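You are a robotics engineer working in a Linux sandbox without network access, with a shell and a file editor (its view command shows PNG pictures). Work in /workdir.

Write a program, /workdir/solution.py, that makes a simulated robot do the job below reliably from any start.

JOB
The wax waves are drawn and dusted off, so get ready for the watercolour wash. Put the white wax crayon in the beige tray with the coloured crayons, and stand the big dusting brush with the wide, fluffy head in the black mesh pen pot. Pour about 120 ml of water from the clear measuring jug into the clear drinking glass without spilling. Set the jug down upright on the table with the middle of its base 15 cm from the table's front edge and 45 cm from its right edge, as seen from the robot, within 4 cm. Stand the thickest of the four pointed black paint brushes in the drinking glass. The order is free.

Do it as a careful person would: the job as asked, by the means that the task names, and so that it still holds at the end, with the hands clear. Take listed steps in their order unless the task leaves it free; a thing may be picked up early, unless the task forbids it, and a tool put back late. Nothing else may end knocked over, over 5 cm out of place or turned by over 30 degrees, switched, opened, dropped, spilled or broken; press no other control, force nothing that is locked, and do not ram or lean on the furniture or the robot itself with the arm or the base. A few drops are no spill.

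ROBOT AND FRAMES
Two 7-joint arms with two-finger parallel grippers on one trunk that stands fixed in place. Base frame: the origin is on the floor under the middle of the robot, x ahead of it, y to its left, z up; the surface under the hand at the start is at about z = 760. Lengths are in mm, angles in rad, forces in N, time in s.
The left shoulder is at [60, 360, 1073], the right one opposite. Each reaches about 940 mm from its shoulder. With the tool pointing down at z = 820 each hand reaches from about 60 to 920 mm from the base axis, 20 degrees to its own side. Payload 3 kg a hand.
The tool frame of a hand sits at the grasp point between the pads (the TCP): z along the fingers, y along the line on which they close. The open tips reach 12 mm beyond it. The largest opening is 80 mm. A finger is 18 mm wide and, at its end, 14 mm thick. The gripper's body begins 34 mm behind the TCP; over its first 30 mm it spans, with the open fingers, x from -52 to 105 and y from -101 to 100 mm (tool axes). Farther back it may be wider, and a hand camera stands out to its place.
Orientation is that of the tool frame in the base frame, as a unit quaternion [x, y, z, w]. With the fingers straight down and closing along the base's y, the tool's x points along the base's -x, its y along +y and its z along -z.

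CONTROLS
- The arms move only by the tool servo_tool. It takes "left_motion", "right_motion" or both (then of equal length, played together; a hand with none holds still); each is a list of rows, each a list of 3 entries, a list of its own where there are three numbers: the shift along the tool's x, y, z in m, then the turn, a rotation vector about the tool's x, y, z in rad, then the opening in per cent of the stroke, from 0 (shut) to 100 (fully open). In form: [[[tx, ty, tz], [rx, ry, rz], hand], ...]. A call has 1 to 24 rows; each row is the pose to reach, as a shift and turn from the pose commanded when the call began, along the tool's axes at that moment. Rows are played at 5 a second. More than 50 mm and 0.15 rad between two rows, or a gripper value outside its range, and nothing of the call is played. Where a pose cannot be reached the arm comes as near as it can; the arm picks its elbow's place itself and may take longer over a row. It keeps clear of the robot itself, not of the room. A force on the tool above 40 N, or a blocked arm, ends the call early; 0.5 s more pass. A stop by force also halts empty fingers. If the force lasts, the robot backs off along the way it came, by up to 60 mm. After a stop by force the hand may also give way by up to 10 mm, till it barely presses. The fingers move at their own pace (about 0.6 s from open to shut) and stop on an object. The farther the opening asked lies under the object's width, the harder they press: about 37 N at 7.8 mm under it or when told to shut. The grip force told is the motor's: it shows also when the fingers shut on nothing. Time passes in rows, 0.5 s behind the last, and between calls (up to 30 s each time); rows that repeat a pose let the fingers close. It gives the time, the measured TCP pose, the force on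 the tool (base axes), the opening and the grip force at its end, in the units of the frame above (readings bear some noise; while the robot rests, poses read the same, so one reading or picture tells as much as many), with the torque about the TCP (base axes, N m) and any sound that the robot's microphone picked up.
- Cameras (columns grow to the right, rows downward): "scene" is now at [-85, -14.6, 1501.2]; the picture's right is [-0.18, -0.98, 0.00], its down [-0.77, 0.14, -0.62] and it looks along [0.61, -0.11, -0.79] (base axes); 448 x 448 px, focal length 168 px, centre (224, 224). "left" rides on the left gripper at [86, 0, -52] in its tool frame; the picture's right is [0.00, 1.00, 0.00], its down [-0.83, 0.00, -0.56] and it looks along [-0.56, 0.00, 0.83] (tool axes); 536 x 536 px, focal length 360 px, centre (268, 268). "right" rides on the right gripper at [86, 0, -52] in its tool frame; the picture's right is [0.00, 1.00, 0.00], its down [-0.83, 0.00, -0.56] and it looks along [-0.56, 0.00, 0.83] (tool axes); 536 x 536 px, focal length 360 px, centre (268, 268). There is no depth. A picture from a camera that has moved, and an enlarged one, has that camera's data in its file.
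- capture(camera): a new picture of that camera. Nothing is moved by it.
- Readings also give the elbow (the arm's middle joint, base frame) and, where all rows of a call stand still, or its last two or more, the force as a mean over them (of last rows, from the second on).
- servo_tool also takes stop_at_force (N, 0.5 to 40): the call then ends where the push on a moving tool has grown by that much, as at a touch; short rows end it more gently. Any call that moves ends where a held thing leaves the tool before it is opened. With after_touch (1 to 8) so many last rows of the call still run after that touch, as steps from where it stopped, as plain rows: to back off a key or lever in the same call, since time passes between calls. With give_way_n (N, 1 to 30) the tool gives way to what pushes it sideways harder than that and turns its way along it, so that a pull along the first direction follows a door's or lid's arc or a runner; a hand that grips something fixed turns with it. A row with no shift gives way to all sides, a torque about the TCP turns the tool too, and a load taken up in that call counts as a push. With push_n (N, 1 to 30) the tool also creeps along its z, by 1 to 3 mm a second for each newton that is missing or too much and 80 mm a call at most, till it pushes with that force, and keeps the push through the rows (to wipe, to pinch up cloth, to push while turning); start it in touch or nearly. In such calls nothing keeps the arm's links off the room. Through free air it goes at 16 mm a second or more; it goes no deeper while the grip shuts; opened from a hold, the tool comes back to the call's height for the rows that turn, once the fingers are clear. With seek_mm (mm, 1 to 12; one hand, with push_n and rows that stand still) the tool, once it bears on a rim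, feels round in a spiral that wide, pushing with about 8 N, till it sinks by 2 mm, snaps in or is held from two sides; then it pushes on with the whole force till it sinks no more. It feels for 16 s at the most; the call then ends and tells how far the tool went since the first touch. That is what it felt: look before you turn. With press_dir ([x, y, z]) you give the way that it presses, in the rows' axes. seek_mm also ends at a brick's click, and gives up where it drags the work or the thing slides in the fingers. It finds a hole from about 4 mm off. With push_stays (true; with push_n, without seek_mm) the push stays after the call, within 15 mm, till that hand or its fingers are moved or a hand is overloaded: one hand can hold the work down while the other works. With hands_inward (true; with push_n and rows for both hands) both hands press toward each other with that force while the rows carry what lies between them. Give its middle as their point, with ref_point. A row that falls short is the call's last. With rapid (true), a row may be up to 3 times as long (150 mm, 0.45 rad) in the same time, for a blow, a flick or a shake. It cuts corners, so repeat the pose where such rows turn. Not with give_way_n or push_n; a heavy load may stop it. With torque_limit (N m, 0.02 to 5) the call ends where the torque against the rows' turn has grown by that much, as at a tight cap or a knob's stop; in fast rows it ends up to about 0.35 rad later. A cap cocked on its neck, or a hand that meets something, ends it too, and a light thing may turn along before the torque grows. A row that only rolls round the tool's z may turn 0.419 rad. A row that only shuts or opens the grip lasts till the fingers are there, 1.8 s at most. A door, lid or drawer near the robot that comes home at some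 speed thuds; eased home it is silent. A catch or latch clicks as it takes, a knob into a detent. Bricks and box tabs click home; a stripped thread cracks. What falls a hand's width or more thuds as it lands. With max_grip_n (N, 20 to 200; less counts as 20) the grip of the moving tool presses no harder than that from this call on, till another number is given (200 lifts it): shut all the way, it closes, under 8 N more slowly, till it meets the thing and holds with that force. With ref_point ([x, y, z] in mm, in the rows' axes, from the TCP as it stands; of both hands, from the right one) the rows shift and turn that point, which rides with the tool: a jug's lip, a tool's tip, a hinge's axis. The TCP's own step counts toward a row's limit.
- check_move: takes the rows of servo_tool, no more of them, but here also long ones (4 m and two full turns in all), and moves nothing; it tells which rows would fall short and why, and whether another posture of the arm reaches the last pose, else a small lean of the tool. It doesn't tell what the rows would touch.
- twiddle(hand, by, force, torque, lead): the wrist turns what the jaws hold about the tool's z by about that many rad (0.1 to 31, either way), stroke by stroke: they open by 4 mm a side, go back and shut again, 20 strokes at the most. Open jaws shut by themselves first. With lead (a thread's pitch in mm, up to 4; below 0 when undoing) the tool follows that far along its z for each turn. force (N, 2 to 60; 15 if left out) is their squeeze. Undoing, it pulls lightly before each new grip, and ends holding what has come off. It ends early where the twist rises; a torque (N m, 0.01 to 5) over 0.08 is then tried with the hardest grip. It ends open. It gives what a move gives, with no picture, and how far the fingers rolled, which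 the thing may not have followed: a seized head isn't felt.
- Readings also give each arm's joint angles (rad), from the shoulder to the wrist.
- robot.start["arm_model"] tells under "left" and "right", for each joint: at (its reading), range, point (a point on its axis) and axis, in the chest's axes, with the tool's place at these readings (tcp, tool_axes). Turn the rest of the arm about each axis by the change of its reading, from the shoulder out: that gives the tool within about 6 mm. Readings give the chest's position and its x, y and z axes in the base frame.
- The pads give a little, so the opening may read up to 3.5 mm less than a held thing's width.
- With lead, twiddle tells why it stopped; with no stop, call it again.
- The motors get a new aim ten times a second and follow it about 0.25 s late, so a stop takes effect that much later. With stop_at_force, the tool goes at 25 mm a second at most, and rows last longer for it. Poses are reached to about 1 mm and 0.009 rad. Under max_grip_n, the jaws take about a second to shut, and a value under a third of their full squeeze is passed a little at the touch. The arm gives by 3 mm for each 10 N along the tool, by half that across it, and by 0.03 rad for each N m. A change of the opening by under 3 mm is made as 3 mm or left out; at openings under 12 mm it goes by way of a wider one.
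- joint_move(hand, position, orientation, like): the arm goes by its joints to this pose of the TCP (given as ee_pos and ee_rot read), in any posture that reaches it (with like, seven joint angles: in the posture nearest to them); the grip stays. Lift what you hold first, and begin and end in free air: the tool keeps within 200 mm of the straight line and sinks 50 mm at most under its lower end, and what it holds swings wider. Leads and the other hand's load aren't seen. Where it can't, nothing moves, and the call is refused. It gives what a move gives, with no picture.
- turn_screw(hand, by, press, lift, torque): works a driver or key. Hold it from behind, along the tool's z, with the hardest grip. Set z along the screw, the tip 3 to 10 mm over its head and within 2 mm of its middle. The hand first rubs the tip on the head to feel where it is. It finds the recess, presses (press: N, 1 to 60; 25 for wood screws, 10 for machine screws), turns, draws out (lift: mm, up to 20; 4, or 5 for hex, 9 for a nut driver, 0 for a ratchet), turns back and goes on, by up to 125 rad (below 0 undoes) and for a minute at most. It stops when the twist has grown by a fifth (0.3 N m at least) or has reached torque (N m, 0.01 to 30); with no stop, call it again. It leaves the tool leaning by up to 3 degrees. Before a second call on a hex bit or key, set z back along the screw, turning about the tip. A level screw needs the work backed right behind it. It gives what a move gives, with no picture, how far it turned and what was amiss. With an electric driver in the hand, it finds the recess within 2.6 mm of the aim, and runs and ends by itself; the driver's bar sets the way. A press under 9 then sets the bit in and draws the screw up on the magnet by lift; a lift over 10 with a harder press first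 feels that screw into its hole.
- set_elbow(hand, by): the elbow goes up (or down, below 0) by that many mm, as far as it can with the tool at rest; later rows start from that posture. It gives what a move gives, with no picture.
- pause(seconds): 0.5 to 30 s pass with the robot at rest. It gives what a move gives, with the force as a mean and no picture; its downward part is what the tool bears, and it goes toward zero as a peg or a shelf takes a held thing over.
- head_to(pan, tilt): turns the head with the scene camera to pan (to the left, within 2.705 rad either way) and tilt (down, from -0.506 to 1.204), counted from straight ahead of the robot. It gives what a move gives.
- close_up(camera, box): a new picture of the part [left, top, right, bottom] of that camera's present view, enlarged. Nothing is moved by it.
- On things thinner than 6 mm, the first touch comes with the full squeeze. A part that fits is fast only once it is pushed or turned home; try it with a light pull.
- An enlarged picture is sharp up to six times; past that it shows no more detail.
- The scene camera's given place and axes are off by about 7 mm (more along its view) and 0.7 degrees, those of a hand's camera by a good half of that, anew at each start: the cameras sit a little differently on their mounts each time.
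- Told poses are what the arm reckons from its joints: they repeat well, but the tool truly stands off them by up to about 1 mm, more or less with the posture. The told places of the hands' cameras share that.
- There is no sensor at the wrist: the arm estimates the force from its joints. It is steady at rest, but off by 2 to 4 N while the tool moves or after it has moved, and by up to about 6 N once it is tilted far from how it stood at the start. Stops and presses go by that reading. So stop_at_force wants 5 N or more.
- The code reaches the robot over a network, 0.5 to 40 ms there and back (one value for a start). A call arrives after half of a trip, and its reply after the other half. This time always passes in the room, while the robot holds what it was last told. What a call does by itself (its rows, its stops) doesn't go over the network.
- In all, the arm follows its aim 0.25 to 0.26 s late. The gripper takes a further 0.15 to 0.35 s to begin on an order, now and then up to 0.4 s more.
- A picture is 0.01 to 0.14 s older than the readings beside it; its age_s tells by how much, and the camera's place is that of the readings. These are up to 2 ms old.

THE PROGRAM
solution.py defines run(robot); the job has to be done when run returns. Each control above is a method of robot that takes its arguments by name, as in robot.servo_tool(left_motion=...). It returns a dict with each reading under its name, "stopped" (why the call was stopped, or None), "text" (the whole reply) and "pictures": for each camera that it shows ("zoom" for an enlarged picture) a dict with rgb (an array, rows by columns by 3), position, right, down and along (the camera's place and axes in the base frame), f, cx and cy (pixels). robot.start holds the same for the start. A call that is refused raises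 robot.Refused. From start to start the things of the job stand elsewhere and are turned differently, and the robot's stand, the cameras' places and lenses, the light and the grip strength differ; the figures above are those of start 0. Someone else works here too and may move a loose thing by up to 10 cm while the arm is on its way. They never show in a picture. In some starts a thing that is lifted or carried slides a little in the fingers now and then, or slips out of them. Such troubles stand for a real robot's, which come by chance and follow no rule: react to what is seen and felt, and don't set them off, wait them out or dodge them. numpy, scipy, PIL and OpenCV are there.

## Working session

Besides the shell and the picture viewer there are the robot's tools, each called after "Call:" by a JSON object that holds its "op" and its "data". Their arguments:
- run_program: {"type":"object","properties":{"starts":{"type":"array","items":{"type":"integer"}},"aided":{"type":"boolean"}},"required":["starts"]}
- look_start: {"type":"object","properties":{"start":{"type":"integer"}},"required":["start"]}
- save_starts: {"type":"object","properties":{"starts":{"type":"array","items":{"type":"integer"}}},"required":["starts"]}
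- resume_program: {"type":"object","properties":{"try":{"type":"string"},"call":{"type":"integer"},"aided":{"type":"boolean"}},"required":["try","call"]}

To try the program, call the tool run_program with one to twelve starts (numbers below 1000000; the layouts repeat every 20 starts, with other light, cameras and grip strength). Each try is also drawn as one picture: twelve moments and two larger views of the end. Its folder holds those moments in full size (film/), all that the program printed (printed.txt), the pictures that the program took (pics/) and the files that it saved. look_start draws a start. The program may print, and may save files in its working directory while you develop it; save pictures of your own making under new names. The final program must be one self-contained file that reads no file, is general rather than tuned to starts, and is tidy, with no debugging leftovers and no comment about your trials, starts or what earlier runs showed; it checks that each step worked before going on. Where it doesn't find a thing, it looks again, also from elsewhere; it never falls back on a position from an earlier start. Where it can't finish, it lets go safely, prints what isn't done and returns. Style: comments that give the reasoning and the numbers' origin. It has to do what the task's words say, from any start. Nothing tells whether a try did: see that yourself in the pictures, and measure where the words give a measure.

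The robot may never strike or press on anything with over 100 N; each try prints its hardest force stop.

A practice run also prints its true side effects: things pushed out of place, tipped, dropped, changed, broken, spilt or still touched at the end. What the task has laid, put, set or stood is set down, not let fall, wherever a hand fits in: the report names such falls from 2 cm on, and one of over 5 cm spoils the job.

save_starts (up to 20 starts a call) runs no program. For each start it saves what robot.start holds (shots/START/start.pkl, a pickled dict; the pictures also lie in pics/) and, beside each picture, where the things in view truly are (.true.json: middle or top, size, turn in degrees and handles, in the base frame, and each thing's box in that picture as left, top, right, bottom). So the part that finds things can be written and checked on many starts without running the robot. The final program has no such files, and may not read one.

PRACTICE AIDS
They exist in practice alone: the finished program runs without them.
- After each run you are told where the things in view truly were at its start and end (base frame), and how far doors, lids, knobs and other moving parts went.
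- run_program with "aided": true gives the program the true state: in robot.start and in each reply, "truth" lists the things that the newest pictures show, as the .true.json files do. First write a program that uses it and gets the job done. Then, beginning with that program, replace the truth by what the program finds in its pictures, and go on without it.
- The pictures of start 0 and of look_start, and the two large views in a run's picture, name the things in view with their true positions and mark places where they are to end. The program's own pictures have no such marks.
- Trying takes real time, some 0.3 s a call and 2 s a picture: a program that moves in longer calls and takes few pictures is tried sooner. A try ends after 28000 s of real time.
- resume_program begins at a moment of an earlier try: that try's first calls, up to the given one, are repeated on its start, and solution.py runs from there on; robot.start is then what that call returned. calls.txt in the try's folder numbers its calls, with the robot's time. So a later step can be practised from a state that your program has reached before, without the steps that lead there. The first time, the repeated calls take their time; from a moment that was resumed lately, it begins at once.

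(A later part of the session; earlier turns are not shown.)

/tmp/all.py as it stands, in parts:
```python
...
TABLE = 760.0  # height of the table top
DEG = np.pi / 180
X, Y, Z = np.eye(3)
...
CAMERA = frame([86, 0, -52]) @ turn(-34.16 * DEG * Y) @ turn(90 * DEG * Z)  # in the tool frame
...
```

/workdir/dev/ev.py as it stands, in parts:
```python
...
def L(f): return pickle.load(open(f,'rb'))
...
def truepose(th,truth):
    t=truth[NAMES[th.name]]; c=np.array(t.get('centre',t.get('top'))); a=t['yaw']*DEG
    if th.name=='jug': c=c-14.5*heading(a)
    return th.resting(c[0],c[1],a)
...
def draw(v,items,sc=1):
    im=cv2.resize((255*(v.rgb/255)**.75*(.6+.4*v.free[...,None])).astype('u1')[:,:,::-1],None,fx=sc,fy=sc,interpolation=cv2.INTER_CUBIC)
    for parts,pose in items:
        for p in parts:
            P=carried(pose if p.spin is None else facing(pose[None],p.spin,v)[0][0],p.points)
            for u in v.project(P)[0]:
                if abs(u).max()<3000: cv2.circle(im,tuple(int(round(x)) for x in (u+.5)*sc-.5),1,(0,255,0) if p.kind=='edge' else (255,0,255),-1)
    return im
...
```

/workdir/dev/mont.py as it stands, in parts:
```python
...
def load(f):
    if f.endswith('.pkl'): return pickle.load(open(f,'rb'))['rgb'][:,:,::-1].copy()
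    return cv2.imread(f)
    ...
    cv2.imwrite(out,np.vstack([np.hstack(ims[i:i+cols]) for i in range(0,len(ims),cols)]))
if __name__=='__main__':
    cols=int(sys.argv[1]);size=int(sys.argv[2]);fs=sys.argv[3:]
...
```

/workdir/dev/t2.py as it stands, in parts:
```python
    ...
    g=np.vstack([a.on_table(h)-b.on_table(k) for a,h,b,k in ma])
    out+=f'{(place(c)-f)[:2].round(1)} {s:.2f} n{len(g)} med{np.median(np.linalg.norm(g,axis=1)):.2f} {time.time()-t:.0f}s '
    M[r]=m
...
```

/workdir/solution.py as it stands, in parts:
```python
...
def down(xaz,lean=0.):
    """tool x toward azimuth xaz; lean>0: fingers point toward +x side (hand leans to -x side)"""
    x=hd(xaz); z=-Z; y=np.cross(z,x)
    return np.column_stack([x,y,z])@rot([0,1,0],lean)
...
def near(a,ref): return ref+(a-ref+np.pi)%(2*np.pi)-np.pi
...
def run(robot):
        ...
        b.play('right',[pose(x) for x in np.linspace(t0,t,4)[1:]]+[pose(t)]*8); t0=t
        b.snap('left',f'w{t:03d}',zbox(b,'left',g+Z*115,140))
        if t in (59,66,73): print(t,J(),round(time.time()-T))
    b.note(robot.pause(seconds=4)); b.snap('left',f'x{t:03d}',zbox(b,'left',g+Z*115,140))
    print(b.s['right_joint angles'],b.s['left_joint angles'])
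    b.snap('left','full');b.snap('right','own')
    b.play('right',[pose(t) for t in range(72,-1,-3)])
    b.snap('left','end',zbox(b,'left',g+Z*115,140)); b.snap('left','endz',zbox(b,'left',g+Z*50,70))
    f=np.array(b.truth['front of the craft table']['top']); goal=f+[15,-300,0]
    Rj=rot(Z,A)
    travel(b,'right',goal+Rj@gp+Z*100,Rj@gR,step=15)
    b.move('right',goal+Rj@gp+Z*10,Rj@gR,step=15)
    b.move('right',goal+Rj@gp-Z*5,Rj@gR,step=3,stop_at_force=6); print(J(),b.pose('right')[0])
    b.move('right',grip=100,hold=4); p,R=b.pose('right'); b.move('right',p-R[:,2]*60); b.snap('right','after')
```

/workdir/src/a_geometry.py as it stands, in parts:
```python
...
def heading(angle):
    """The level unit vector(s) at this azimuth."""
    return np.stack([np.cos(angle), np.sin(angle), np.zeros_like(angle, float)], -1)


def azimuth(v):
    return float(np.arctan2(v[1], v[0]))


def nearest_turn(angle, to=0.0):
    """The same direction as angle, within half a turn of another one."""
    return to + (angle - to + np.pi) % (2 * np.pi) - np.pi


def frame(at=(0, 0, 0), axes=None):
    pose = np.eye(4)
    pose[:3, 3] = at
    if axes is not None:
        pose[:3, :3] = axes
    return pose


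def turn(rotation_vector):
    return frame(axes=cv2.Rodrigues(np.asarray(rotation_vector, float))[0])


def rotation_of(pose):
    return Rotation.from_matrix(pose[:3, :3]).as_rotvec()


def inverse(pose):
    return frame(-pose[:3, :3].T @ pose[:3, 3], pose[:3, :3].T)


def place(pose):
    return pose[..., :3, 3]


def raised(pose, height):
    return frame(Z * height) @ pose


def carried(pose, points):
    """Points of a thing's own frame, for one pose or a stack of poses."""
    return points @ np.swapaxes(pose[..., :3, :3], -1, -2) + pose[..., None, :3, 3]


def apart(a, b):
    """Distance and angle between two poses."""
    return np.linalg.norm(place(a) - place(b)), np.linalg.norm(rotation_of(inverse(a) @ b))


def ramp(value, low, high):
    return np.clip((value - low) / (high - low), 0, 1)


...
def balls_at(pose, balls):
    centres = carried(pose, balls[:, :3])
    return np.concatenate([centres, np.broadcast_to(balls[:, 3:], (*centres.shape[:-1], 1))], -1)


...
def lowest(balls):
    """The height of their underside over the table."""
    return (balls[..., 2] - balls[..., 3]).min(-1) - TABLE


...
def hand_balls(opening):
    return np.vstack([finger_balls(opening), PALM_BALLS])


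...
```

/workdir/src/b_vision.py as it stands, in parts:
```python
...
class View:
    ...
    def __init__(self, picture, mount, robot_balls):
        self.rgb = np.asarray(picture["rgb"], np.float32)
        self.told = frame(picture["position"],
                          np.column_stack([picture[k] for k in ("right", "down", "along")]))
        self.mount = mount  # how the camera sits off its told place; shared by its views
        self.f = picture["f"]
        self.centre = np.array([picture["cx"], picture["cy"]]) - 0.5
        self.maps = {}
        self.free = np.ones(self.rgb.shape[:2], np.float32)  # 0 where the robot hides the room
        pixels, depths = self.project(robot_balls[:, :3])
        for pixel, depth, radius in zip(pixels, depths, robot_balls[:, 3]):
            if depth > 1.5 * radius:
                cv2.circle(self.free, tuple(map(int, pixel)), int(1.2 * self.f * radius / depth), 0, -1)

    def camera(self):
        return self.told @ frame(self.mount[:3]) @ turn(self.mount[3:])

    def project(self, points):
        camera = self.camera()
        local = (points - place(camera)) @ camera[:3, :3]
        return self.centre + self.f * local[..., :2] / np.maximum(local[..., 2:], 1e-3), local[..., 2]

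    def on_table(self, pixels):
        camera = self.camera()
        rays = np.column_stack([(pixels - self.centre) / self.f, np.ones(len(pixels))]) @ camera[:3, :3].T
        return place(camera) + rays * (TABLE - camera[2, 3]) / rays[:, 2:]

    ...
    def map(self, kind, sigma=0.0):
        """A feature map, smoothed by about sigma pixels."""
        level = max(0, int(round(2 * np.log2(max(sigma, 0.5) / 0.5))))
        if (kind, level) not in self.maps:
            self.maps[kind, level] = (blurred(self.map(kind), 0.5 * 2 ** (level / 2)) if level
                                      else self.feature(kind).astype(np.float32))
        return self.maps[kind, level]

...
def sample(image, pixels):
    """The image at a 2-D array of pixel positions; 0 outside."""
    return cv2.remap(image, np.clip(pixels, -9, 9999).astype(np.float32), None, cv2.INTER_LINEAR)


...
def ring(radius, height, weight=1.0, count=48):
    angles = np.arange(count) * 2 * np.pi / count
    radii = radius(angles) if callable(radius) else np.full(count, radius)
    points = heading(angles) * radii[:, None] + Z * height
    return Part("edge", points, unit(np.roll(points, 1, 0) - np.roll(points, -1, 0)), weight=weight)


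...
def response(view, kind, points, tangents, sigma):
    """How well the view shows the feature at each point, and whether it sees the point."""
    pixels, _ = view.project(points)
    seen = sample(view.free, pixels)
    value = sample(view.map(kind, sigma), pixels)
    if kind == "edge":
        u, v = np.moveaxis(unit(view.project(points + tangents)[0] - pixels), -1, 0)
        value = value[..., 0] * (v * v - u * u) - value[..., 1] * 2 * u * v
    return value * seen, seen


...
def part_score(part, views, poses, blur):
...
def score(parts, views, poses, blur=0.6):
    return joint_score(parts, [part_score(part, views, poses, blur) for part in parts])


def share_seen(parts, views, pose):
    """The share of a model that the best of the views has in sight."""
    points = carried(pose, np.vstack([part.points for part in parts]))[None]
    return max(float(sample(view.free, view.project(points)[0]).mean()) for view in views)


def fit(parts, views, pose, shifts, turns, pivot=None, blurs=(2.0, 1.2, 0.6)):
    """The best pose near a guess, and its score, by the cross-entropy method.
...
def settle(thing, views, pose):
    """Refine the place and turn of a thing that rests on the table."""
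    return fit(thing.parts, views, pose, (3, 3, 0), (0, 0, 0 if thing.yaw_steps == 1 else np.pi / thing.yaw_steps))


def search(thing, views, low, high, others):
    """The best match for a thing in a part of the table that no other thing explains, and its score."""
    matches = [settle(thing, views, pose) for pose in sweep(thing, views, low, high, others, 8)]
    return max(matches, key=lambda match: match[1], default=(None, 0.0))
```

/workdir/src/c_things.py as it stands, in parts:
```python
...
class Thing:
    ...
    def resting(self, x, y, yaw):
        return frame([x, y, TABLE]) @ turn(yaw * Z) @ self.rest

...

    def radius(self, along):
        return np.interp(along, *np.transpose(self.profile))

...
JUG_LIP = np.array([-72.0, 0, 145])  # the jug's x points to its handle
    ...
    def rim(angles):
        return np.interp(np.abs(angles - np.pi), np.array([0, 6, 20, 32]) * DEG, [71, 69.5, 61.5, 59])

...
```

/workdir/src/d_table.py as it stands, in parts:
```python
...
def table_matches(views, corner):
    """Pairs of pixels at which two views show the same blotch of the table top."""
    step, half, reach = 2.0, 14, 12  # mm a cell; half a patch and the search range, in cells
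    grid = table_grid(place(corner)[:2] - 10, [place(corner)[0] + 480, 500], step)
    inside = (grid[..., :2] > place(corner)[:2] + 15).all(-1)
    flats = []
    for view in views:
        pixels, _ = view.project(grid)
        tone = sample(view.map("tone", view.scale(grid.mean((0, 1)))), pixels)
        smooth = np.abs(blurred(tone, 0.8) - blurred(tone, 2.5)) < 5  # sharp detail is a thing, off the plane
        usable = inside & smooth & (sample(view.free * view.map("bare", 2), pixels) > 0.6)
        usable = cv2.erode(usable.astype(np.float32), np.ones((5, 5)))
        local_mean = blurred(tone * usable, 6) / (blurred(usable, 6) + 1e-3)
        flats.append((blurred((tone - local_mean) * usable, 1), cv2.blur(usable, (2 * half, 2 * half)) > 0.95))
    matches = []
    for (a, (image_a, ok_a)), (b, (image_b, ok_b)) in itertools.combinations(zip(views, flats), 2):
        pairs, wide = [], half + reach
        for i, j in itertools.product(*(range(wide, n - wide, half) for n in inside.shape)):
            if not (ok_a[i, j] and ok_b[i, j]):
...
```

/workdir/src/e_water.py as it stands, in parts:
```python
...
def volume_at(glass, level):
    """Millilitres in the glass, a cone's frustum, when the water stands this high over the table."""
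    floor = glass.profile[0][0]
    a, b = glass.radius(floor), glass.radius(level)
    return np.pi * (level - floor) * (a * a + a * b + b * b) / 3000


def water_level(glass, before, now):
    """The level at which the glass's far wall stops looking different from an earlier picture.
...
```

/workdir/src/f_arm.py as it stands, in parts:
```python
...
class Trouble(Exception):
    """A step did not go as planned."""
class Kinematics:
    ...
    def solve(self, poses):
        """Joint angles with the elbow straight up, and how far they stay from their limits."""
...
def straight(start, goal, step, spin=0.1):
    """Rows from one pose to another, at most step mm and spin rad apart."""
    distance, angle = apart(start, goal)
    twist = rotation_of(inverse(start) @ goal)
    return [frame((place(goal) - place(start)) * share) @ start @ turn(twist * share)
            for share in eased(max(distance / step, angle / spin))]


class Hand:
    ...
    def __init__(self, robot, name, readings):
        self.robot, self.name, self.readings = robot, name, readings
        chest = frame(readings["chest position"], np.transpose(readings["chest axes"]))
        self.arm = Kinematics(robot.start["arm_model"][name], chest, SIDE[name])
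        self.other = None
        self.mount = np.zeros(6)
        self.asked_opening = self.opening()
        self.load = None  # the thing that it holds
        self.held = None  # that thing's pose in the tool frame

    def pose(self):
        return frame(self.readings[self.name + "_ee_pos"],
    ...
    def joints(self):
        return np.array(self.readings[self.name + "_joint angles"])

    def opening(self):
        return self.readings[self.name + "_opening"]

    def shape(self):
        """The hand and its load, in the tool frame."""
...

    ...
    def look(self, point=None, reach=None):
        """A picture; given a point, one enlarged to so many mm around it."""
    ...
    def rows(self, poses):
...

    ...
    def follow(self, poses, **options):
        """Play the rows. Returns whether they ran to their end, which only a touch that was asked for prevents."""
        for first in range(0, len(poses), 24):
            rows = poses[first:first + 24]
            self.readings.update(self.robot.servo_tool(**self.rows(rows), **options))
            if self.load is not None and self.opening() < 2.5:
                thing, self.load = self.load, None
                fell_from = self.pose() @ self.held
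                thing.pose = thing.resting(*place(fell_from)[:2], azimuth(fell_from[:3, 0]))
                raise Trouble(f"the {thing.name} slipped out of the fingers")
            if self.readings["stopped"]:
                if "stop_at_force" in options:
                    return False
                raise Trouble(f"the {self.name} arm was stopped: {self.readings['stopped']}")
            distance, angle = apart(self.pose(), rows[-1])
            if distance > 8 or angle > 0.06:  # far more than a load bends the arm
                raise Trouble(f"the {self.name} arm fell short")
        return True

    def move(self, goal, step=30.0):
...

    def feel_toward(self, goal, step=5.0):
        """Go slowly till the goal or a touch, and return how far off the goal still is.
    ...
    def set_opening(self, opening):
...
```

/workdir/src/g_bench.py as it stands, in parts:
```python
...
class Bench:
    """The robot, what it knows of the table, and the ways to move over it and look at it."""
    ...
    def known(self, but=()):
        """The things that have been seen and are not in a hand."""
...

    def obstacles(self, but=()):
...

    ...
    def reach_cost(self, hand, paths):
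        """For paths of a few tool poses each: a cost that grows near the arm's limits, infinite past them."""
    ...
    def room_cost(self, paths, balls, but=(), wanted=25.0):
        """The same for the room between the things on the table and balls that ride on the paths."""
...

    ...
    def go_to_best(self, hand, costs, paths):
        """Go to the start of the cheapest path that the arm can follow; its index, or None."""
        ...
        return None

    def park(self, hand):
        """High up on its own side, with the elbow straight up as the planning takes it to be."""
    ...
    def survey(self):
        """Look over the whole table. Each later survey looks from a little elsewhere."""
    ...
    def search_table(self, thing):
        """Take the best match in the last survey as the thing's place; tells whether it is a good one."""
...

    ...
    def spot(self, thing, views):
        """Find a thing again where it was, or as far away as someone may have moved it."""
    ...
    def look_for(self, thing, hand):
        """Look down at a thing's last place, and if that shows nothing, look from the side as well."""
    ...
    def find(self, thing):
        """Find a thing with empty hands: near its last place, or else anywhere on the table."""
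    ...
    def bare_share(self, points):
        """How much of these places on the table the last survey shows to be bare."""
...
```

```bash
cd /workdir/src; python - <<'E'
s=open('b_vision.py').read()
a=s.index('        self.free = np.ones'); b=s.index('    def camera(self)')
s=s[:a]+'''        self.clear_to = np.full(self.rgb.shape[:2], 3000, np.float32)  # the depth at which the robot is in the way
        for pixel, depth, radius in sorted(zip(*self.project(robot_balls[:, :3]), robot_balls[:, 3]),
                                           key=lambda ball: -ball[1]):
            if depth > 1.5 * radius:
                cv2.circle(self.clear_to, tuple(map(int, pixel)), int(1.15 * self.f * radius / depth), depth, -1)

'''+s[b:]
s=s.replace('''    def on_table(self, pixels):''','''    def sees(self, pixels, depths):
        return ((depths > 0) & (sample(self.clear_to, pixels) > depths)).astype(np.float32)

    def on_table(self, pixels):''')
s=s.replace('''    pixels, _ = view.project(points)
    seen = sample(view.free, pixels)
''','''    pixels, depths = view.project(points)
    seen = view.sees(pixels, depths)
''')
s=s.replace("float(sample(view.free, view.project(points)[0]).mean())","float(view.sees(*view.project(points)).mean())")
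open('b_vision.py','w').write(s)
s=open('d_table.py').read()
s=s.replace("pixels, _ = view.project(grid)","pixels, depths = view.project(grid)").replace('(sample(view.free * view.map("bare", 2), pixels) > 0.6)','(view.sees(pixels, depths) * sample(view.map("bare", 2), pixels) > 0.6)')
open('d_table.py','w').write(s)
s=open('../dev/ev.py').read().replace("v.free[...,None]","(v.clear_to>2000)[...,None]"); open('../dev/ev.py','w').write(s)
s=open('f_arm.py').read()
s=s.replace('''        self.held = None  # that thing's pose in the tool frame
''','''        self.held = None  # that thing's pose in the tool frame
        self.width = None  # the opening at which the fingers met it
''').replace("self.opening() < 2.5:","self.opening() < 0.4 * self.width:")
open('f_arm.py','w').write(s)
E
cat > h_jobs.py <<'E'


# ------------------------------------------------------------------ carrying a thing somewhere

class Job:
    """What all four jobs share: pick a thing up, line it up under the other hand's camera, set it down.

    A job gives grasps() as (tool pose, the thing's pose in the tool, width, cost), and
    deliveries(hand, held) as costs and paths, each a few tool poses that begin in free air.
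    """
    approach_opening = 50.0  # leaves a good 10 mm each side of a stick, even askew
    release_margin = 24.0    # how much wider than the thing the fingers open to let go
    slide_axis = X           # along which, in its own frame, the thing may slide in the fingers
    feel_under = 0.0         # how far under the grasp to feel for the surface

    def __init__(self, bench, thing, home):
        self.bench, self.thing, self.home = bench, thing, home
        self.hands = (bench.left, bench.right)

    def path_costs(self, hand, held, paths, but=()):
        """The arm has to reach along the paths, and hand and load have to fit there."""
        bench = self.bench
        return (bench.reach_cost(hand, paths)
                + bench.room_cost(paths, hand_balls(self.approach_opening), (self.thing, *but))
                + bench.room_cost(paths, balls_at(held, self.thing.balls), (self.thing, self.home))
                + np.where(lowest(balls_at(paths, PALM_BALLS)).min(1) < 22, np.inf, 0))

    # ---- picking up

    def approach(self, deliveries):
        """Hover over the best grasp from which the thing can be delivered; the hand and the grasp's index."""
        bench = self.bench
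        tools, helds, _, costs = map(np.array, zip(*self.grasps()))
        paths = np.stack([raised(tools, HOVER), raised(tools, HOVER / 2), tools], 1)
        squared_up = gap(balls_at(tools @ helds, self.thing.balls), bench.obstacles([self.thing]))
        costs = (costs + bench.room_cost(paths, hand_balls(self.approach_opening), self.harmless())
                 + np.where(lowest(balls_at(tools, PALM_BALLS)) < 22, np.inf, 0)  # clears flat clutter
                 + np.where(squared_up < min(5, squared_up[0] - 1), np.inf, 0))
        for hand in self.hands:
            bench.park(hand.other)
            here, total, onward = costs + bench.reach_cost(hand, paths[:, ::2]), np.full(len(costs), np.inf), {}
            for index in np.argsort(here):
                key = helds[index].round(2).tobytes()
                if np.isinf(here[index]) or here[index] > total.min() + 1.5:
                    break
                if key not in onward:
                    onward[key] = deliveries(hand, helds[index])[0].min()
                total[index] = here[index] + onward[key]
            hand.set_opening(80)
            index = bench.go_to_best(hand, total, paths)
            if index is not None:
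                return hand, index
        return None, None

    def harmless(self):
        """What the fingers may come up against while they pick the thing up."""
        return [self.thing]

    def look_before_grasp(self, hand):
        """See whether the thing, or a tall one by it, has been moved; returns those that are not to be seen."""
        bench, tip = self.bench, place(hand.pose())
        tall = [thing for thing in (bench.glass, bench.pot, bench.jug)
                if thing in bench.known() and np.linalg.norm((place(thing.pose) - tip)[:2]) < 250]
        own, views = hand.look(), []
        if tall and bench.aim(hand.other, np.mean([place(thing.pose) for thing in tall], 0) + 60 * Z, (420, 500),
                              (50, 35, 65), in_sight=[place(thing.pose) + 90 * Z for thing in tall]):
            views = [hand.other.look()]
        missing = [thing for thing in tall if views and not bench.spot(thing, views + [own] * (thing is self.thing))]
        return missing + [self.thing] * (self.thing not in tall and not bench.spot(self.thing, [own]))

    def pick_up(self, deliveries):
        """Returns the hand that holds the thing, or None if no grasp suits these deliveries."""
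        sought = []
        for _ in range(6):
            hand, index = self.approach(deliveries)
            if hand is None:
                return None
            before = {thing: thing.pose for thing in self.bench.known()}
            missing = [thing for thing in self.look_before_grasp(hand) if thing not in sought]
            for thing in missing:
                self.bench.find(thing)
                sought.append(thing)
            if not missing and all(thing.shift(pose, thing.pose) < 8 for thing, pose in before.items()):
                self.take(hand, *self.grasps()[index][:3])
                return hand
        raise Trouble(f"the {self.thing.name} is not where it was seen")

    def take(self, hand, tool, held, width):
        hand.set_opening(self.approach_opening)
        hand.move(raised(tool, HOVER))
        short = hand.feel_toward(raised(tool, 8))
        if short > 2:
            hand.move(raised(tool, HOVER))
            raise Trouble(f"the hand met something on its way down to the {self.thing.name}")
        if hand.feel_toward(raised(tool, -self.feel_under), 1.5):
            hand.move(raised(hand.pose(), 1.0))  # the tips touched down; they must not drag as they shut
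        hand.set_opening(0)
        if not 0.75 * width - 3.5 < hand.opening() < width + 4:  # the pads give by up to 3.5 mm
            hand.set_opening(self.approach_opening)
            raise Trouble(f"the fingers did not get the {self.thing.name}")
        hand.load, hand.held, hand.width = self.thing, held, hand.opening()
        hand.move(raised(hand.pose(), 45), 8.0)

    # ---- lining up and setting down

    def measure_hold(self, hand, view, widely=True):
        """Fit how the load sits in the fingers; mostly it turns about the line on which they close."""
        tool, parts = hand.pose(), self.thing.parts
        turns, slides = (np.arange(-30, 31), np.arange(-24, 25, 3)) if widely else (np.arange(-12, 13, 2), (-6, 0, 6))
        options = np.array(list(itertools.product(turns, slides)))
        poses = np.array([tool @ turn(a * DEG * Y) @ hand.held @ frame(self.slide_axis * s) for a, s in options])
        merit = score(parts, [view], poses, 2.5) * (1 - 0.003 * np.abs(options).sum(1))
        pose, match = fit(parts, [view], poses[merit.argmax()], (2, 1, 2), np.array(self.wobble) * DEG, tool)
        if match < 0.85 * self.thing.least_score:  # the fingers hide part of it
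            return False
        hand.held = inverse(tool) @ pose
        return True

    def watch(self, hand, path, shun):
        """Aim the other hand's camera from the side at where the load goes; the point and reach to enlarge."""
        middle = place(path[0] @ hand.held) + 30 * Z
        target = np.append(place(path[-1] @ hand.held)[:2], (middle[2] + TABLE) / 2)
        side = azimuth(path[0][:3, 1])
        aimed = self.bench.aim(hand.other, target, (430, 520, 620), self.watch_elevations,
                               lambda bearing: 3 * np.sin(bearing - side) ** 4 + shun(bearing),
                               [place(path[0] @ hand.held) - 30 * Z], path)
        return (target, 210) if aimed else None

    def line_up(self, hand, deliveries, watch, home):
        """Hover at the start of a delivery, and correct till the load and its home are seen to match it.

        Returns the delivery's index, its path, and what the other hand's camera is to enlarge.
        """
        bench, window, poor_bearings = self.bench, None, []
        for _ in range(7):
            costs, paths = deliveries(hand, hand.held)
            index = bench.go_to_best(hand, costs + [0.3 * apart(hand.pose(), path[0])[1] for path in paths], paths)
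            if index is None:
                bench.park(hand.other)
                window = None
                continue
            window = window or watch(hand, paths[index], lambda bearing: sum(
                4 * ramp(np.cos(bearing - poor), 0.7, 1) for poor in poor_bearings))
            if window is None:
                continue
            view, held, home_pose = hand.other.look(*window), hand.held, home and home.pose
            home_seen, hold_seen = home is None or bench.spot(home, [view]), self.measure_hold(hand, view)
            if not home_seen and poor_bearings:
                hand.move(raised(hand.pose(), 100))
                bench.look_for(home, hand.other)
            if not home_seen or not (hold_seen or poor_bearings):
                poor_bearings.append(azimuth(place(view.told) - window[0]))
                window = None
                continue
            home_shift = home.shift(home_pose, home.pose) if home else 0.0
            if home_shift < 8 and self.thing.shift(held, hand.held) < 12:
                path = deliveries(hand, hand.held)[1][index]
                hand.move(path[0], 10.0)
                return index, path, window
            window = window if home_shift < 25 else None
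        raise Trouble(f"the {self.thing.name} could not be lined up")

    def set_down(self, hand, path):
        """Feel down along the path till the load bears on something, let go and draw the fingers back."""
        for pose in (*path[1:-1], raised(path[-1], 10)):
            if hand.feel_toward(pose) > 5:
                hand.move(raised(hand.pose(), 15), 5.0)
                hand.move(path[0], 10.0)
                raise Trouble(f"the {self.thing.name} met something on its way down")
        hand.feel_toward(raised(path[-1], -self.overtravel), 1.5)
        self.thing.pose, hand.load = hand.pose() @ hand.held, None
        hand.set_opening(min(80, hand.width + self.release_margin))
        hand.move(hand.pose() @ frame(-55 * Z), 12.0)

    def free_places(self, hand, held):
        """Deliveries to bare parts of the table's front, the farther from other things the better."""
        bench, thing = self.bench, self.thing
        now = hand.pose() @ held if hand.load else thing.pose
        front = place(bench.corner)[0]
        poses = np.array([thing.resting(front + depth, now[1, 3] + aside, azimuth(now[:3, 0]) + yaw * DEG)
                          for depth in (70, 130, 190, 250) for aside in range(-300, 301, 60) for yaw in (0, -45, 45)])
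        paths = np.stack([raised(poses, TRAVEL_HEIGHT), poses], 1) @ inverse(held)
        footprints = carried(poses, thing.balls[::1 + len(thing.balls) // 40, :3])
        bare = np.array([bench.bare_share(points) for points in footprints])
        return (self.path_costs(hand, held, paths) + bench.room_cost(poses[:, None], thing.balls, [thing], 130)
                + np.where((bare < 0.7) | (footprints[..., 0].min(1) < front + 15), np.inf, 10 * (1 - bare))
                + np.linalg.norm(place(poses) - place(now), axis=1) / 300), paths

    def put_aside(self, hand):
        costs, paths = self.free_places(hand, hand.held)
        index = self.bench.go_to_best(hand, costs, paths)
        if index is None:
            raise Trouble(f"there is no free place for the {self.thing.name}")
        self.set_down(hand, paths[index])

    def holder(self):
        """The hand that has the thing; it is picked up if need be, by way of a freer place if hemmed in."""
        hand = next((hand for hand in self.hands if hand.load is self.thing), None) or self.pick_up(self.deliveries)
        if hand is None:
            hand = self.pick_up(self.free_places)
            if hand is not None:
                self.put_aside(hand)
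                hand = self.pick_up(self.deliveries)
        if hand is None:
            self.bench.find(self.thing)
            raise Trouble(f"no hand can get at the {self.thing.name}")
        return hand


class StickJob(Job):
    wobble = (0.7, 2, 0.7)  # degrees by which the load may sit otherwise, about the tool's axes
    overtravel = 2.0
    stations = ()           # places to grip along the stick, the best first
    best_pitch = 0.0

    def grasps(self):
        """Pinches with the hand pitched along the stick; one set askew turns the stick as it shuts."""
        pose, found = self.thing.pose, []
        yaw = azimuth(pose[:3, 0])
        for station, pitch, flip in itertools.product(self.stations, (0, -15, 15, -25, 25, -35, 35, -45, 45), (0, np.pi)):
            point, tilt = carried(pose, X[None] * station)[0], pitch * DEG
            tips_clear = TABLE + self.surface + 1.2 + 12 * np.cos(tilt) + 9 * abs(np.sin(tilt))
            square = (frame(point) @ turn(yaw * Z) @ turn(tilt * Y) @ turn(flip * Z) @ DOWN
                      @ frame(-Z * max(2, tips_clear - point[2]) / np.cos(tilt)))
            cost = abs(station - self.stations[0]) / 20 + abs(pitch - self.best_pitch) / 25
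            found += [(frame(point) @ turn(skew * DEG * Z) @ frame(-point) @ square, inverse(square) @ pose,
                       2 * self.thing.radius(station), cost + abs(skew) / 15) for skew in self.skews]
        return found


class CrayonJob(StickJob):
    title = "put the white crayon in the tray"
    stations, skews = (-2, -14, 10, -26, 22), (0, -20, 20, -40, 40)
    surface, feel_under = 4.0, 6.0  # it lies on a mat with paper, or lower on the bare table
    release_margin = 12.0           # the fingers open inside the tray
    watch_elevations = (35, 50)

    def harmless(self):
        return [self.thing, self.home]

    def deliveries(self, hand, held):
        """Across the tray's empty half (83 x 97 mm), slantwise so that the 88 mm crayon has room."""
        slants = [sign * slant for slant in (52, 128, 35, 145, 68, 112) for sign in (1, -1)]
        poses = np.array([self.home.pose @ frame([29, 0, 6.2]) @ turn(slant * DEG * Z) for slant in slants])
        paths = np.stack([raised(poses, HOVER), raised(poses, 30), poses], 1) @ inverse(held)
        return self.path_costs(hand, held, paths, [self.home]) + np.repeat([0, 1, 1], 4), paths

    def run(self):
        hand = self.holder()
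        _, path, window = self.line_up(hand, self.deliveries, self.watch, self.home)
        self.set_down(hand, path)
        hand.set_opening(80)
        hand.move(raised(hand.pose(), 70))
        views, around = [hand.look()], place(self.thing.pose)[:2]
        self.bench.spot(self.home, views + [hand.other.look(*window)])
        pose, match = search(self.thing, views, around - 60, around + 60, [])
        if match < 0.85 * self.thing.least_score:  # the tray's walls count against the match
            raise Trouble("the crayon is not to be seen in the tray")
        self.thing.pose = pose
        ends = carried(inverse(self.home.pose) @ pose, np.outer([-42, 42], X))
        if (np.abs(ends[:, :2]) > [73, 50]).any():
            raise Trouble("the crayon does not lie inside the tray")


class BrushJob(StickJob):
    """Stand a brush in a cup, leaning away from the hand, so that it tips only a little onto the rim."""
    skews, surface = (0, -15, 15), 0.0
    watch_elevations = (30, 42)
    lean = 22 * DEG

    def __init__(self, bench, thing, home, foot, stations):
        super().__init__(bench, thing, home)
        self.title = f"stand the {thing.name} in the {home.name}"
        self.foot, self.stations = foot, stations
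        self.best_pitch = -25 * np.sign(foot)  # then the hand points down at 43 degrees over the cup

    def standing(self, bearing, lean, offset, height):
        """The brush leaning toward a bearing, its foot that far along the bearing from the cup's middle."""
        return (frame(place(self.home.pose) + heading(bearing) * offset + Z * height) @ turn(bearing * Z)
                @ turn((lean - np.pi / 2) * Y) @ turn(np.pi * (self.foot > 0) * Z) @ frame(-self.foot * X))

    def deliveries(self, hand, held):
        (floor, _), (rim, _) = self.home.profile
        seat = 16 - (rim - floor) * np.tan(self.lean)  # leaves over 10 mm both at the foot and at the rim
        poses = np.array([[self.standing(bearing, self.lean, offset, height)
                           for offset, height in ((0, rim + 35), (0, rim - 8), (seat, floor))]
                          for bearing in np.arange(0, 360, 15) * DEG])
        paths = poses @ inverse(held)
        out_of_the_way = self.bench.room_cost(poses[:, 2:], self.thing.balls, (self.thing, self.home), 250)
        return self.path_costs(hand, held, paths) + out_of_the_way - out_of_the_way.min(initial=5), paths

    def seen_standing(self, views):
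        """Whether the brush leans in the cup, foot on its floor and shaft on its rim."""
        (floor, _), (rim, radius) = self.home.profile
        poses = np.array([self.standing(bearing * DEG, lean * DEG, radius - 8 - (rim - floor) * np.tan(lean * DEG), floor)
                          for bearing in range(0, 360, 3) for lean in range(18, 41, 2)])
        guesses = poses[np.argsort(-score(self.thing.parts, views, poses, 3.0))[:12:3]]
        pose, match = max((fit(self.thing.parts, views, guess, (3, 3, 3), (0, 2 * DEG, 2 * DEG), guess)
                           for guess in guesses), key=lambda found: found[1])
        if match < 0.8 * self.thing.least_score:  # the cup veils its lower half
            return False
        self.thing.pose = pose
        return True

    def run(self):
        bench = self.bench
        if self.thing.height() < 100 or any(hand.load for hand in self.hands):
            hand = self.holder()
            _, path, window = self.line_up(hand, self.deliveries, self.watch, self.home)
            self.set_down(hand, path)
            hand.move(raised(hand.pose(), 110))
            if self.seen_standing([hand.other.look(*window)]):
                return
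        bench.park(bench.right)
        target = place(self.home.pose) + 100 * Z
        if bench.aim(bench.left, target, (380, 450), (55, 70)) and self.seen_standing([bench.left.look(target, 180)]):
            return
        bench.find(self.thing)
        raise Trouble(f"the {self.thing.name} did not stay in the {self.home.name}")


class JugJob(Job):
    """Pour, watching the level in the glass, and set the jug down at its place."""
    title = "pour the water and set the jug down at its place"
    approach_opening, release_margin, slide_axis = 80.0, 40.0, Z
    wobble, overtravel = (2, 2, 2), 6.0
    watch_elevations = (30, 42)
    wanted = 120.0                     # ml
    goal = np.array([150.0, 450.0, 0])  # from the table's front right corner
    dry_tilt = 35.0                    # degrees; the jug would have to be two thirds full to run at this tilt
    flow = 19.0                        # ml for each further degree, from the jug's shape
    bearings = np.arange(0, 360, 15) * DEG

    def __init__(self, bench):
        super().__init__(bench, bench.jug, bench.glass)
        self.hands = (bench.right, bench.left)
        self.poured = 0.0

    def grasps(self):
        """One finger inside the wall, one outside the handle: the jug cannot nod in this grip as it tilts."""
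        grips = [frame([79, 0, 116]) @ turn(side * np.pi / 2 * Z) @ DOWN for side in (1, -1)]
        return [(self.thing.pose @ grip, inverse(grip), 48.0, 0.0) for grip in grips]

    def enough(self):
        return self.poured > self.wanted - 8

    def deliveries(self, hand, held):
        return self.places(hand, held) if self.enough() else self.pours(hand, held)

    def tilted(self, bearing, tilt):
        """The jug with its handle toward a bearing, tilted by so many degrees over the glass.

        The lip is 5 mm past the middle, since a dribble runs back under the spout, and as
        low as leaves 12 mm between the jug's wall and the glass's rim.
        """
        lip = place(self.home.pose) - 5 * heading(bearing) + Z * (92 + max(16, 45 / np.tan((tilt + 3) * DEG)))
        return frame(lip) @ turn(bearing * Z) @ turn(-tilt * DEG * Y) @ frame(-JUG_LIP)

    def pours(self, hand, held):
        poses = np.array([[raised(self.tilted(bearing, self.dry_tilt), 70),
                           *(self.tilted(bearing, tilt) for tilt in (self.dry_tilt, 50, 65, 78))]
                          for bearing in self.bearings])
        paths = poses @ inverse(held)
        toward_watcher = azimuth(hand.other.arm.points[0] + 350 * X - place(self.home.pose))
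        return self.path_costs(hand, held, paths) + 2 * ramp(np.cos(self.bearings - toward_watcher), 0, 1), paths

    def places(self, hand, held):
        """At the goal, with the handle any way; up to half the tolerance off it if something is too near."""
        offsets = np.vstack([np.zeros(3), 20 * heading(self.bearings[::4])])
        spots = carried(self.bench.corner, self.goal + offsets)
        poses = np.array([self.thing.resting(*spot[:2], yaw) for spot in spots for yaw in self.bearings[::2]])
        paths = np.stack([raised(poses, 100), poses], 1) @ inverse(held)
        return (self.path_costs(hand, held, paths) + self.bench.room_cost(poses[:, None], self.thing.balls, [self.thing])
                + np.repeat(np.linalg.norm(offsets, axis=1) / 6, len(self.bearings[::2]))), paths

    def watch_glass(self, hand, path, shun):
        """From low down and beside the jug, with the bare dark table behind the glass to show the water."""
        base, handle = place(self.home.pose), azimuth((path[0] @ hand.held)[:3, 0])
        backdrop = np.array([[-x, y, 0] for x in range(60, 200, 20) for y in (-30, 0, 30)])

        def dislike(bearing):
            from_handle = abs(nearest_turn(bearing - handle)) / DEG
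            return (np.interp(from_handle, [45, 70, 100, 135, 180], [12, 1, 0, 0, 3]) + shun(bearing)
                    + 5 * (1 - self.bench.bare_share(carried(frame(base) @ turn(bearing * Z), backdrop))))

        aimed = self.bench.aim(hand.other, base + 110 * Z, (380, 320, 450), (22, 30), dislike, [base + 20 * Z], path)
        return (base + 150 * Z, 220) if aimed else None

    def tilt(self, hand, bearing, start, end, wait=0):
        """Turn the jug about its lip, 10 degrees a second at most, then hold it for some rows."""
        poses = [self.tilted(bearing, tilt) @ inverse(hand.held)
                 for tilt in np.linspace(start, end, 3 + int(abs(end - start) / 2))[1:]]
        hand.follow(straight(hand.pose(), poses[0], 10.0, 0.04) + poses[1:] + poses[-1:] * wait)

    def calm_level(self, hand, rough):
        """Still water draws a fine line round the glass; find it near the rough level."""
        glass = self.home
        view = hand.other.look(place(glass.pose) + 46 * Z, 70)
        levels = rough + np.arange(-4, 4, 0.25)
        marks = [part_score(ring(glass.radius(level), level), [view], glass.pose[None], 0.4)[0] for level in levels]
        return levels[np.argmax(marks)] if max(marks) > 0.3 else rough

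    def pour(self, hand):
        """Tilt on in ever smaller steps; after each, read the level and how the jug sits in the fingers."""
        glass = self.home
        index, path, _ = self.line_up(hand, self.pours, self.watch_glass, glass)
        bearing, window = self.bearings[index], (place(glass.pose) + 120 * Z, 150)
        tilt, before = self.dry_tilt, None
        try:
            while not self.enough():
                step = 5.0 if tilt < 48 else np.clip(0.7 * (self.wanted - self.poured) / self.flow, 0.5, 2.0)
                if tilt + step > 82:
                    raise Trouble("the jug is empty")
                self.tilt(hand, bearing, tilt, tilt + step, 0 if tilt < 48 else 6)
                view = hand.other.look(*window)
                self.measure_hold(hand, view, widely=False)
                tilt = np.arccos((hand.pose() @ hand.held)[2, 2]) / DEG
                pose, match = settle(glass, [view], glass.pose)
                if match < 0.75 * glass.least_score or glass.shift(pose, glass.pose) > 8:
                    raise Trouble("the glass is no longer under the jug")
                level = None if before is None else water_level(glass, before, view)
                if level is None:
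                    before = view if before is None or tilt < 52 else before
                    continue
                self.poured = max(0.0, volume_at(glass, level - 2))  # ripples and blur add 2 mm
                if self.poured > self.wanted - 5:  # some ml are still on their way
                    self.tilt(hand, bearing, tilt, tilt - 6, 18)
                    level = water_level(glass, before, hand.other.look(*window)) or glass.profile[0][0]
                    self.poured = max(0.0, volume_at(glass, self.calm_level(hand, level - 1)))
                    if not self.enough():
                        self.tilt(hand, bearing, tilt - 6, tilt)
        finally:
            if hand.load is not None:
                self.tilt(hand, bearing, np.arccos((hand.pose() @ hand.held)[2, 2]) / DEG, self.dry_tilt, 5)
                hand.move(raised(hand.pose(), 70), 15.0)
        print(f"The glass holds about {self.poured:.0f} ml.")

    def run(self):
        bench = self.bench
        hand = self.holder()
        if not self.enough():
            self.pour(hand)
            bench.park(hand.other)
        _, path, window = self.line_up(hand, self.places, self.watch, None)
        self.set_down(hand, path)
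        hand.move(raised(hand.pose(), 80))
        if not bench.spot(self.thing, [hand.other.look(*window)]):
            bench.find(self.thing)
        stands = place(inverse(bench.corner) @ self.thing.pose)
        if np.linalg.norm(stands - self.goal) > 30:
            raise Trouble("the jug stands off its place")
        print(f"The jug stands {stands[0]:.0f} mm from the front edge and {stands[1]:.0f} mm from the right one.")


# ------------------------------------------------------------------ the whole job

def look_round(bench):
    """Find the table's corner and whatever has not been seen yet, looking again for what is missing."""
    for _ in range(3):
        missing = [thing for thing in bench.things if thing.pose is None]
        if bench.corner is not None and not missing:
            return
        bench.survey()
        for thing in [thing for thing in missing if not bench.search_table(thing)]:
            hand = bench.left if place(thing.pose)[1] > -20 else bench.right
            bench.park(hand.other)
            if not bench.look_for(thing, hand):
                thing.pose = None


def attempt(robot, step, tries):
    """Run a step till it works; tells whether it did."""
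    for _ in range(tries):
        try:
            step()
            return True
        except (Trouble, robot.Refused) as trouble:
            print(f"Trouble: {trouble}.")
    return False


def run(robot):
    bench = Bench(robot)
    attempt(robot, lambda: look_round(bench), 2)
    # The dry things go first, so that little is carried past the full glass.
    jobs = [CrayonJob(bench, bench.crayon, bench.tray),
            BrushJob(bench, bench.duster, bench.pot, foot=-99, stations=(38, 48, 14)),  # handle down
            JugJob(bench),
            BrushJob(bench, bench.brush, bench.glass, foot=113, stations=(-20, -5, -35, -50, -65))]  # bristles down
    undone = []
    for job in jobs:
        all_seen = all(pose is not None for pose in (bench.corner, job.thing.pose, job.home.pose))
        if not (all_seen and attempt(robot, job.run, 6)):
            undone.append(job.title)
            for hand in job.hands:
                if hand.load is not None:
                    attempt(robot, lambda: job.put_aside(hand), 3)
    for hand in (bench.left, bench.right):
        attempt(robot, lambda: bench.park(hand), 2)
    print("Not done: " + "; ".join(undone) + "." if undone else "All done.")
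E
python - <<'E'
s=open('/workdir/src/c_things.py').read()
s=s.replace('''    def radius(self, along):''','''    def shift(self, pose_a, pose_b):
        """How far any part of it moves from one pose to the other."""
        return np.linalg.norm(carried(pose_a, self.balls[:, :3]) - carried(pose_b, self.balls[:, :3]), axis=1).max()

    def radius(self, along):''')
open('/workdir/src/c_things.py','w').write(s)
E
cd ..; cat > dev/debug.py <<'E'


# ---- DEV ONLY
import pickle as _pk, time as _tm, os as _os, traceback as _tb
_N=[0]; _T0=_tm.time(); _B=[]
def _log(*a):
    with open('log.txt','a') as f: print(f'[{_tm.time()-_T0:.0f}|{_B[0].left.readings["t"] if _B else 0:.0f}]',*a,file=f)
def _ps(p): return 'None' if p is None else f'({p[0,3]:.1f},{p[1,3]:.1f},{p[2,3]:.1f} y{azimuth(p[:3,0])/DEG:.0f} t{np.arccos(np.clip(abs(p[2,2]),0,1))/DEG:.0f})'
def _wrap(owner,name,after):
    g=globals(); f=g[name] if owner is None else getattr(owner,name)
    def w(*a,**k):
        r=f(*a,**k); after(r,*a,**k); return r
    g.__setitem__(name,w) if owner is None else setattr(owner,name,w)
def _look(v,hand,*a):
    v.n=_N[0]; _N[0]+=1
    _pk.dump(dict(rgb=v.rgb.astype('u1'),told=v.told,mount=v.mount.copy(),f=v.f,centre=v.centre,clear_to=v.clear_to.astype('f2'),cam=hand.name,n=v.n,other=hand.other.pose(),held=hand.other.held,poses={t.name:t.pose for t in _B[0].things}),open(f'v{v.n:03d}.pkl','wb'))
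_wrap(Hand,'look',_look)
_wrap(Bench,'__init__',lambda r,s,robot:_B.append(s))
_F=[]
_wrap(None,'fit',lambda r,parts,views,*a,**k:_F.append(r))
_wrap(Bench,'search_table',lambda r,s,t:_log('table',t.name,r,_ps(t.pose),np.sort([f[1] for f in _F[-8:]])[::-1][:3].round(2)))
_wrap(Bench,'survey',lambda r,s:_log('survey',len(s.overview),_ps(s.corner)))
_wrap(Bench,'spot',lambda r,s,t,vs:_log('spot',t.name,[v.n for v in vs],r,_ps(t.pose),f'same {_F[-9][1]:.2f} other',round(max([f[1] for f in _F[-8:] if apart(f[0],_F[-9][0])[0]>12]+[0]),2)))
_wrap(Job,'measure_hold',lambda r,s,h,v,**k:_log('hold',s.thing.name,v.n,r,f'{_F[-1][1]:.2f}',(rotation_of(h.held@inverse(h.held0))/DEG).round(1),place(h.held@inverse(h.held0)).round(1),_ps(h.pose()@h.held)))
def _take(r,s,h,tool,held,w): h.held0=held; _log('took',s.thing.name,h.name,_ps(tool),'at',place(inverse(held)).round(0),'width',h.width,h.readings[h.name+'_finger_force'])
_wrap(Job,'take',_take)
_wrap(Bench,'go_to_best',lambda r,s,h,c,p:_log('best',h.name,r,None if r is None else (round(float(c[r]),1),int((c<c[r]).sum())),int(np.isfinite(c).sum()),_ps(h.pose()),h.joints().round(1)))
_wrap(Hand,'feel_toward',lambda r,h,g,*a:r and _log('felt',h.name,round(r,1),_ps(h.pose()),h.readings[h.name+'_ft_force']))
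_wrap(Hand,'can_follow',lambda r,h,p,*a:r or _log('cannot',h.name,_ps(p[-1])))
_wrap(None,'water_level',lambda r,g,b,v:_log('level',v.n,r,r and round(volume_at(g,r-2))))
_wrap(JugJob,'calm_level',lambda r,s,h,x:_log('calm',x,r))
_wrap(BrushJob,'seen_standing',lambda r,s,vs:_log('standing',vs[0].n,r,round(max(f[1] for f in _F[-4:]),2),_ps(s.thing.pose)))
_wrap(Trouble,'__init__',lambda r,s,m:_log('TROUBLE',m))
_run=run
def run(robot):
    try: _run(robot)
    finally: _log('end'); print('real',round(_tm.time()-_T0))
E
cat > dev/mk.sh <<'E'
#!/bin/bash
cd /workdir; cat src/[a-z]_*.py > solution.py
if [ "$1" != final ]; then cat dev/debug.py >> solution.py; for f in "$@"; do cat dev/$f >> solution.py; done; fi
python -m py_compile solution.py && wc -l solution.py
E
chmod +x dev/mk.sh; dev/mk.sh
cat > dev/t8.py <<'E'
"""offline planning feasibility on all layouts"""
from ev import *
import json
class R: pass
def bench_for(k):
    r=R(); r.start=L(f'/workdir/shots/{k}/start.pkl'); b=Bench(r); tr={}
    for f in glob.glob(f'/workdir/shots/{k}/**/*.true.json',recursive=True):
        d=json.load(open(f))
        for t in (d['things'] if isinstance(d,dict) else d):
            if 'centre' in t or t['name'] not in tr: tr[t['name']]=t
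    for t in b.things: t.pose=truepose(t,tr)
    b.corner=frame(np.array(tr['front of the craft table']['top'])-[135,750,0])
    def put(h,p):
        q,m=h.arm.solve(p[None]); h.readings.update({h.name+'_ee_pos':place(p),h.name+'_ee_rot':Rotation.from_matrix(p[:3,:3]).as_quat(),h.name+'_joint angles':q[0]})
    for h in (b.left,b.right):
        h.can_follow=lambda *a:True; h.follow=lambda ps,h=h,**k:put(h,ps[-1]) or True
    b.bare_share=lambda p:1.; b.put=put; g=b.go_to_best; b.last=[]
    def gb(h,c,p):
        i=g(h,c,p); b.last.append(-1 if i is None else round(float(c[i]),1)); return i
    b.go_to_best=gb
    return b
if __name__=='__main__':
  for k in range(int(sys.argv[1]),int(sys.argv[2])):
    b=bench_for(k); out=f'{k} '; t=time.time()
    for j in [CrayonJob(b,b.crayon,b.tray),BrushJob(b,b.duster,b.pot,-99,(38,48,14)),JugJob(b),BrushJob(b,b.brush,b.glass,113,(-20,-5,-35,-50,-65))]:
        b.last.clear(); h,i=j.approach(j.deliveries)
        if h is None: out+='| NONE '; continue
        tool,held,w,c=j.grasps()[i]; b.put(h,raised(tool,45)); h.load,h.held=j.thing,held
        c,p=j.deliveries(h,held); i=b.go_to_best(h,c,p)
        if i is None: out+='| NODELIV'; h.load=None; continue
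        (j.watch_glass if j.thing is b.jug else j.watch)(h,p[i],lambda x:0)
        out+=f'| {h.name[0]} s{place(inverse(held))[0]:.0f} t{np.arccos(min(1,-tool[2,2]))/DEG:.0f} {b.last}'
        if j.thing is b.jug:
            out+=f' A{i*15} cam{azimuth(place(h.other.pose()@CAMERA)-place(b.glass.pose))/DEG:.0f}'
            b.park(h.other); c,p=j.places(h,held); i=b.go_to_best(h,c,p); j.watch(h,p[i],lambda x:0); out+=str(b.last[-2:])
        j.thing.pose=p[i][-1]@held; h.load=None; b.put(h,raised(p[i][-1]@frame(-55*Z),90))
    print(out,f'{time.time()-t:.0f}s',flush=True)
E
cd dev; python t8.py 0 10 > /tmp/o1 2>&1 & python t8.py 10 20; wait; cat /tmp/o1
```

```text
1558 solution.py
10 | l s-5 t15 [0.7, 0.1, 6.2]| l s40 t25 [0.1, 0.1, 1.9]| r s79 t0 [0.0, 0.0, 0.8] A0 cam105[0.0, 0.5]| l s-25 t25 [0.9, 0.0, 1.0] 4s
11 | l s11 t45 [3.1, 0.0, 5.3]| l s42 t45 [1.0, 0.0, 4.1]| r s79 t0 [0.0, 0.0, 0.2] A225 cam90[0.0, 0.5]| l s-22 t15 [0.7, 0.2, 2.1] 3s
12 | l s-5 t15 [0.7, 0.1, 6.3]| l s41 t35 [3.6, 0.0, 2.9]| r s79 t0 [0.0, 0.0, 0.7] A315 cam45[0.0, 0.6]| l s-25 t25 [0.1, 0.0, 2.2] 4s
13 | l s-5 t15 [0.6, 0.0, 6.3]| l s40 t25 [1.1, 0.1, 1.9]| r s79 t0 [0.8, 0.0, 1.4] A225 cam90[0.2, 0.6]| l s-40 t25 [2.7, 0.0, 2.9] 4s
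14 | l s1 t15 [0.7, 0.0, 6.2]| l s40 t25 [3.0, 0.1, 1.8]| r s79 t0 [0.0, 0.0, 0.3] A180 cam75[0.0, 0.6]| NONE  3s
15 | l s-5 t15 [0.6, 0.0, 6.6]| l s42 t45 [5.4, 0.0, 4.0]| r s79 t0 [1.6, 0.1, 1.3] A330 cam75[0.7, 1.1]| NONE  3s
16 | l s4 t25 [1.3, 0.0, 6.2]| l s47 t25 [5.2, 0.3, 2.5]| r s79 t0 [0.4, 0.0, 1.0] A225 cam90[0.1, 1.4]| l s-22 t15 [0.6, 0.2, 3.2] 4s
17 | l s7 t35 [1.5, 0.1, 6.4]| l s40 t25 [0.5, 0.1, 1.9]| NONE | l s-25 t25 [0.3, 0.0, 1.5] 2s
18 | l s4 t25 [1.0, 0.0, 6.5]| l s40 t25 [1.2, 0.1, 1.9]| r s79 t0 [0.4, 0.0, 1.4] A225 cam90[0.0, 0.6]| l s-25 t25 [0.0, 0.0, 2.6] 4s
19 | l s4 t25 [1.0, 0.0, 5.4]| l s40 t25 [1.1, 0.1, 3.0]| r s79 t0 [1.0, 0.0, 0.5] A300 cam45[0.0, 0.3]| l s-25 t25 [0.1, 0.1, 2.6] 3s
0 | l s-5 t15 [0.7, 0.1, 6.2]| l s50 t25 [3.7, 0.0, 2.2]| r s79 t0 [0.4, 0.0, 0.4] A300 cam75[0.0, 0.5]| l s-25 t25 [0.2, 0.2, 2.7] 4s
1 | l s-20 t25 [2.1, 0.5, 2.7]| l s37 t15 [1.9, 0.3, 1.9]| r s79 t0 [1.6, 1.3, 0.6] A0 cam90[0.2, 0.5]| l s-30 t45 [1.2, 0.4, 4.6] 5s
2 | l s1 t15 [0.7, 0.1, 6.4]| l s42 t45 [2.2, 0.0, 4.1]| r s79 t0 [0.2, 0.0, 0.5] A300 cam75[0.0, 0.5]| l s-70 t25 [3.5, 0.3, 5.2] 4s
3 | l s4 t25 [1.4, 0.3, 5.9]| l s52 t45 [2.4, 0.0, 4.2]| r s79 t0 [1.3, 0.0, 1.5] A225 cam105[0.2, 1.1]| l s-27 t35 [0.7, 0.0, 2.7] 4s
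4 | l s-5 t15 [0.6, 0.0, 6.4]| l s40 t25 [1.7, 0.1, 2.0]| r s79 t0 [7.3, 2.9, 0.7] A330 cam60[0.7, 1.7]| l s-25 t25 [0.1, 0.1, 8.4] 4s
5 | l s7 t35 [1.9, 0.5, 3.9]| l s42 t45 [1.2, 0.0, 4.1]| r s79 t0 [0.5, 0.0, 0.8] A225 cam90[0.1, 1.4]| l s-27 t35 [1.4, 0.0, 3.2] 4s
6 | l s-5 t15 [0.6, 0.0, 6.4]| l s42 t45 [3.3, 0.0, 4.1]| r s79 t0 [0.1, 0.0, 1.1] A225 cam105[0.2, 0.6]| l s-10 t25 [4.5, 0.1, 3.1] 4s
7 | l s-5 t15 [0.6, 0.0, 6.1]| l s41 t35 [1.6, 0.0, 2.9]| r s79 t0 [4.8, 0.0, 0.9] A195 cam90[0.1, 0.6]| l s-27 t35 [0.5, 0.1, 2.8] 4s
8 | l s7 t35 [1.5, 0.1, 5.1]| l s40 t25 [2.2, 0.1, 2.0]| r s79 t0 [4.5, 0.0, 1.1] A225 cam90[0.2, 1.1]| l s-15 t25 [3.0, 0.7, 1.3] 4s
9 | l s-5 t15 [1.1, 0.5, 6.3]| l s39 t15 [4.2, 0.4, 1.4]| r s79 t0 [0.0, 0.0, 1.0] A225 cam90[0.1, 0.6]| l s-27 t35 [0.9, 0.0, 2.8] 4s
```

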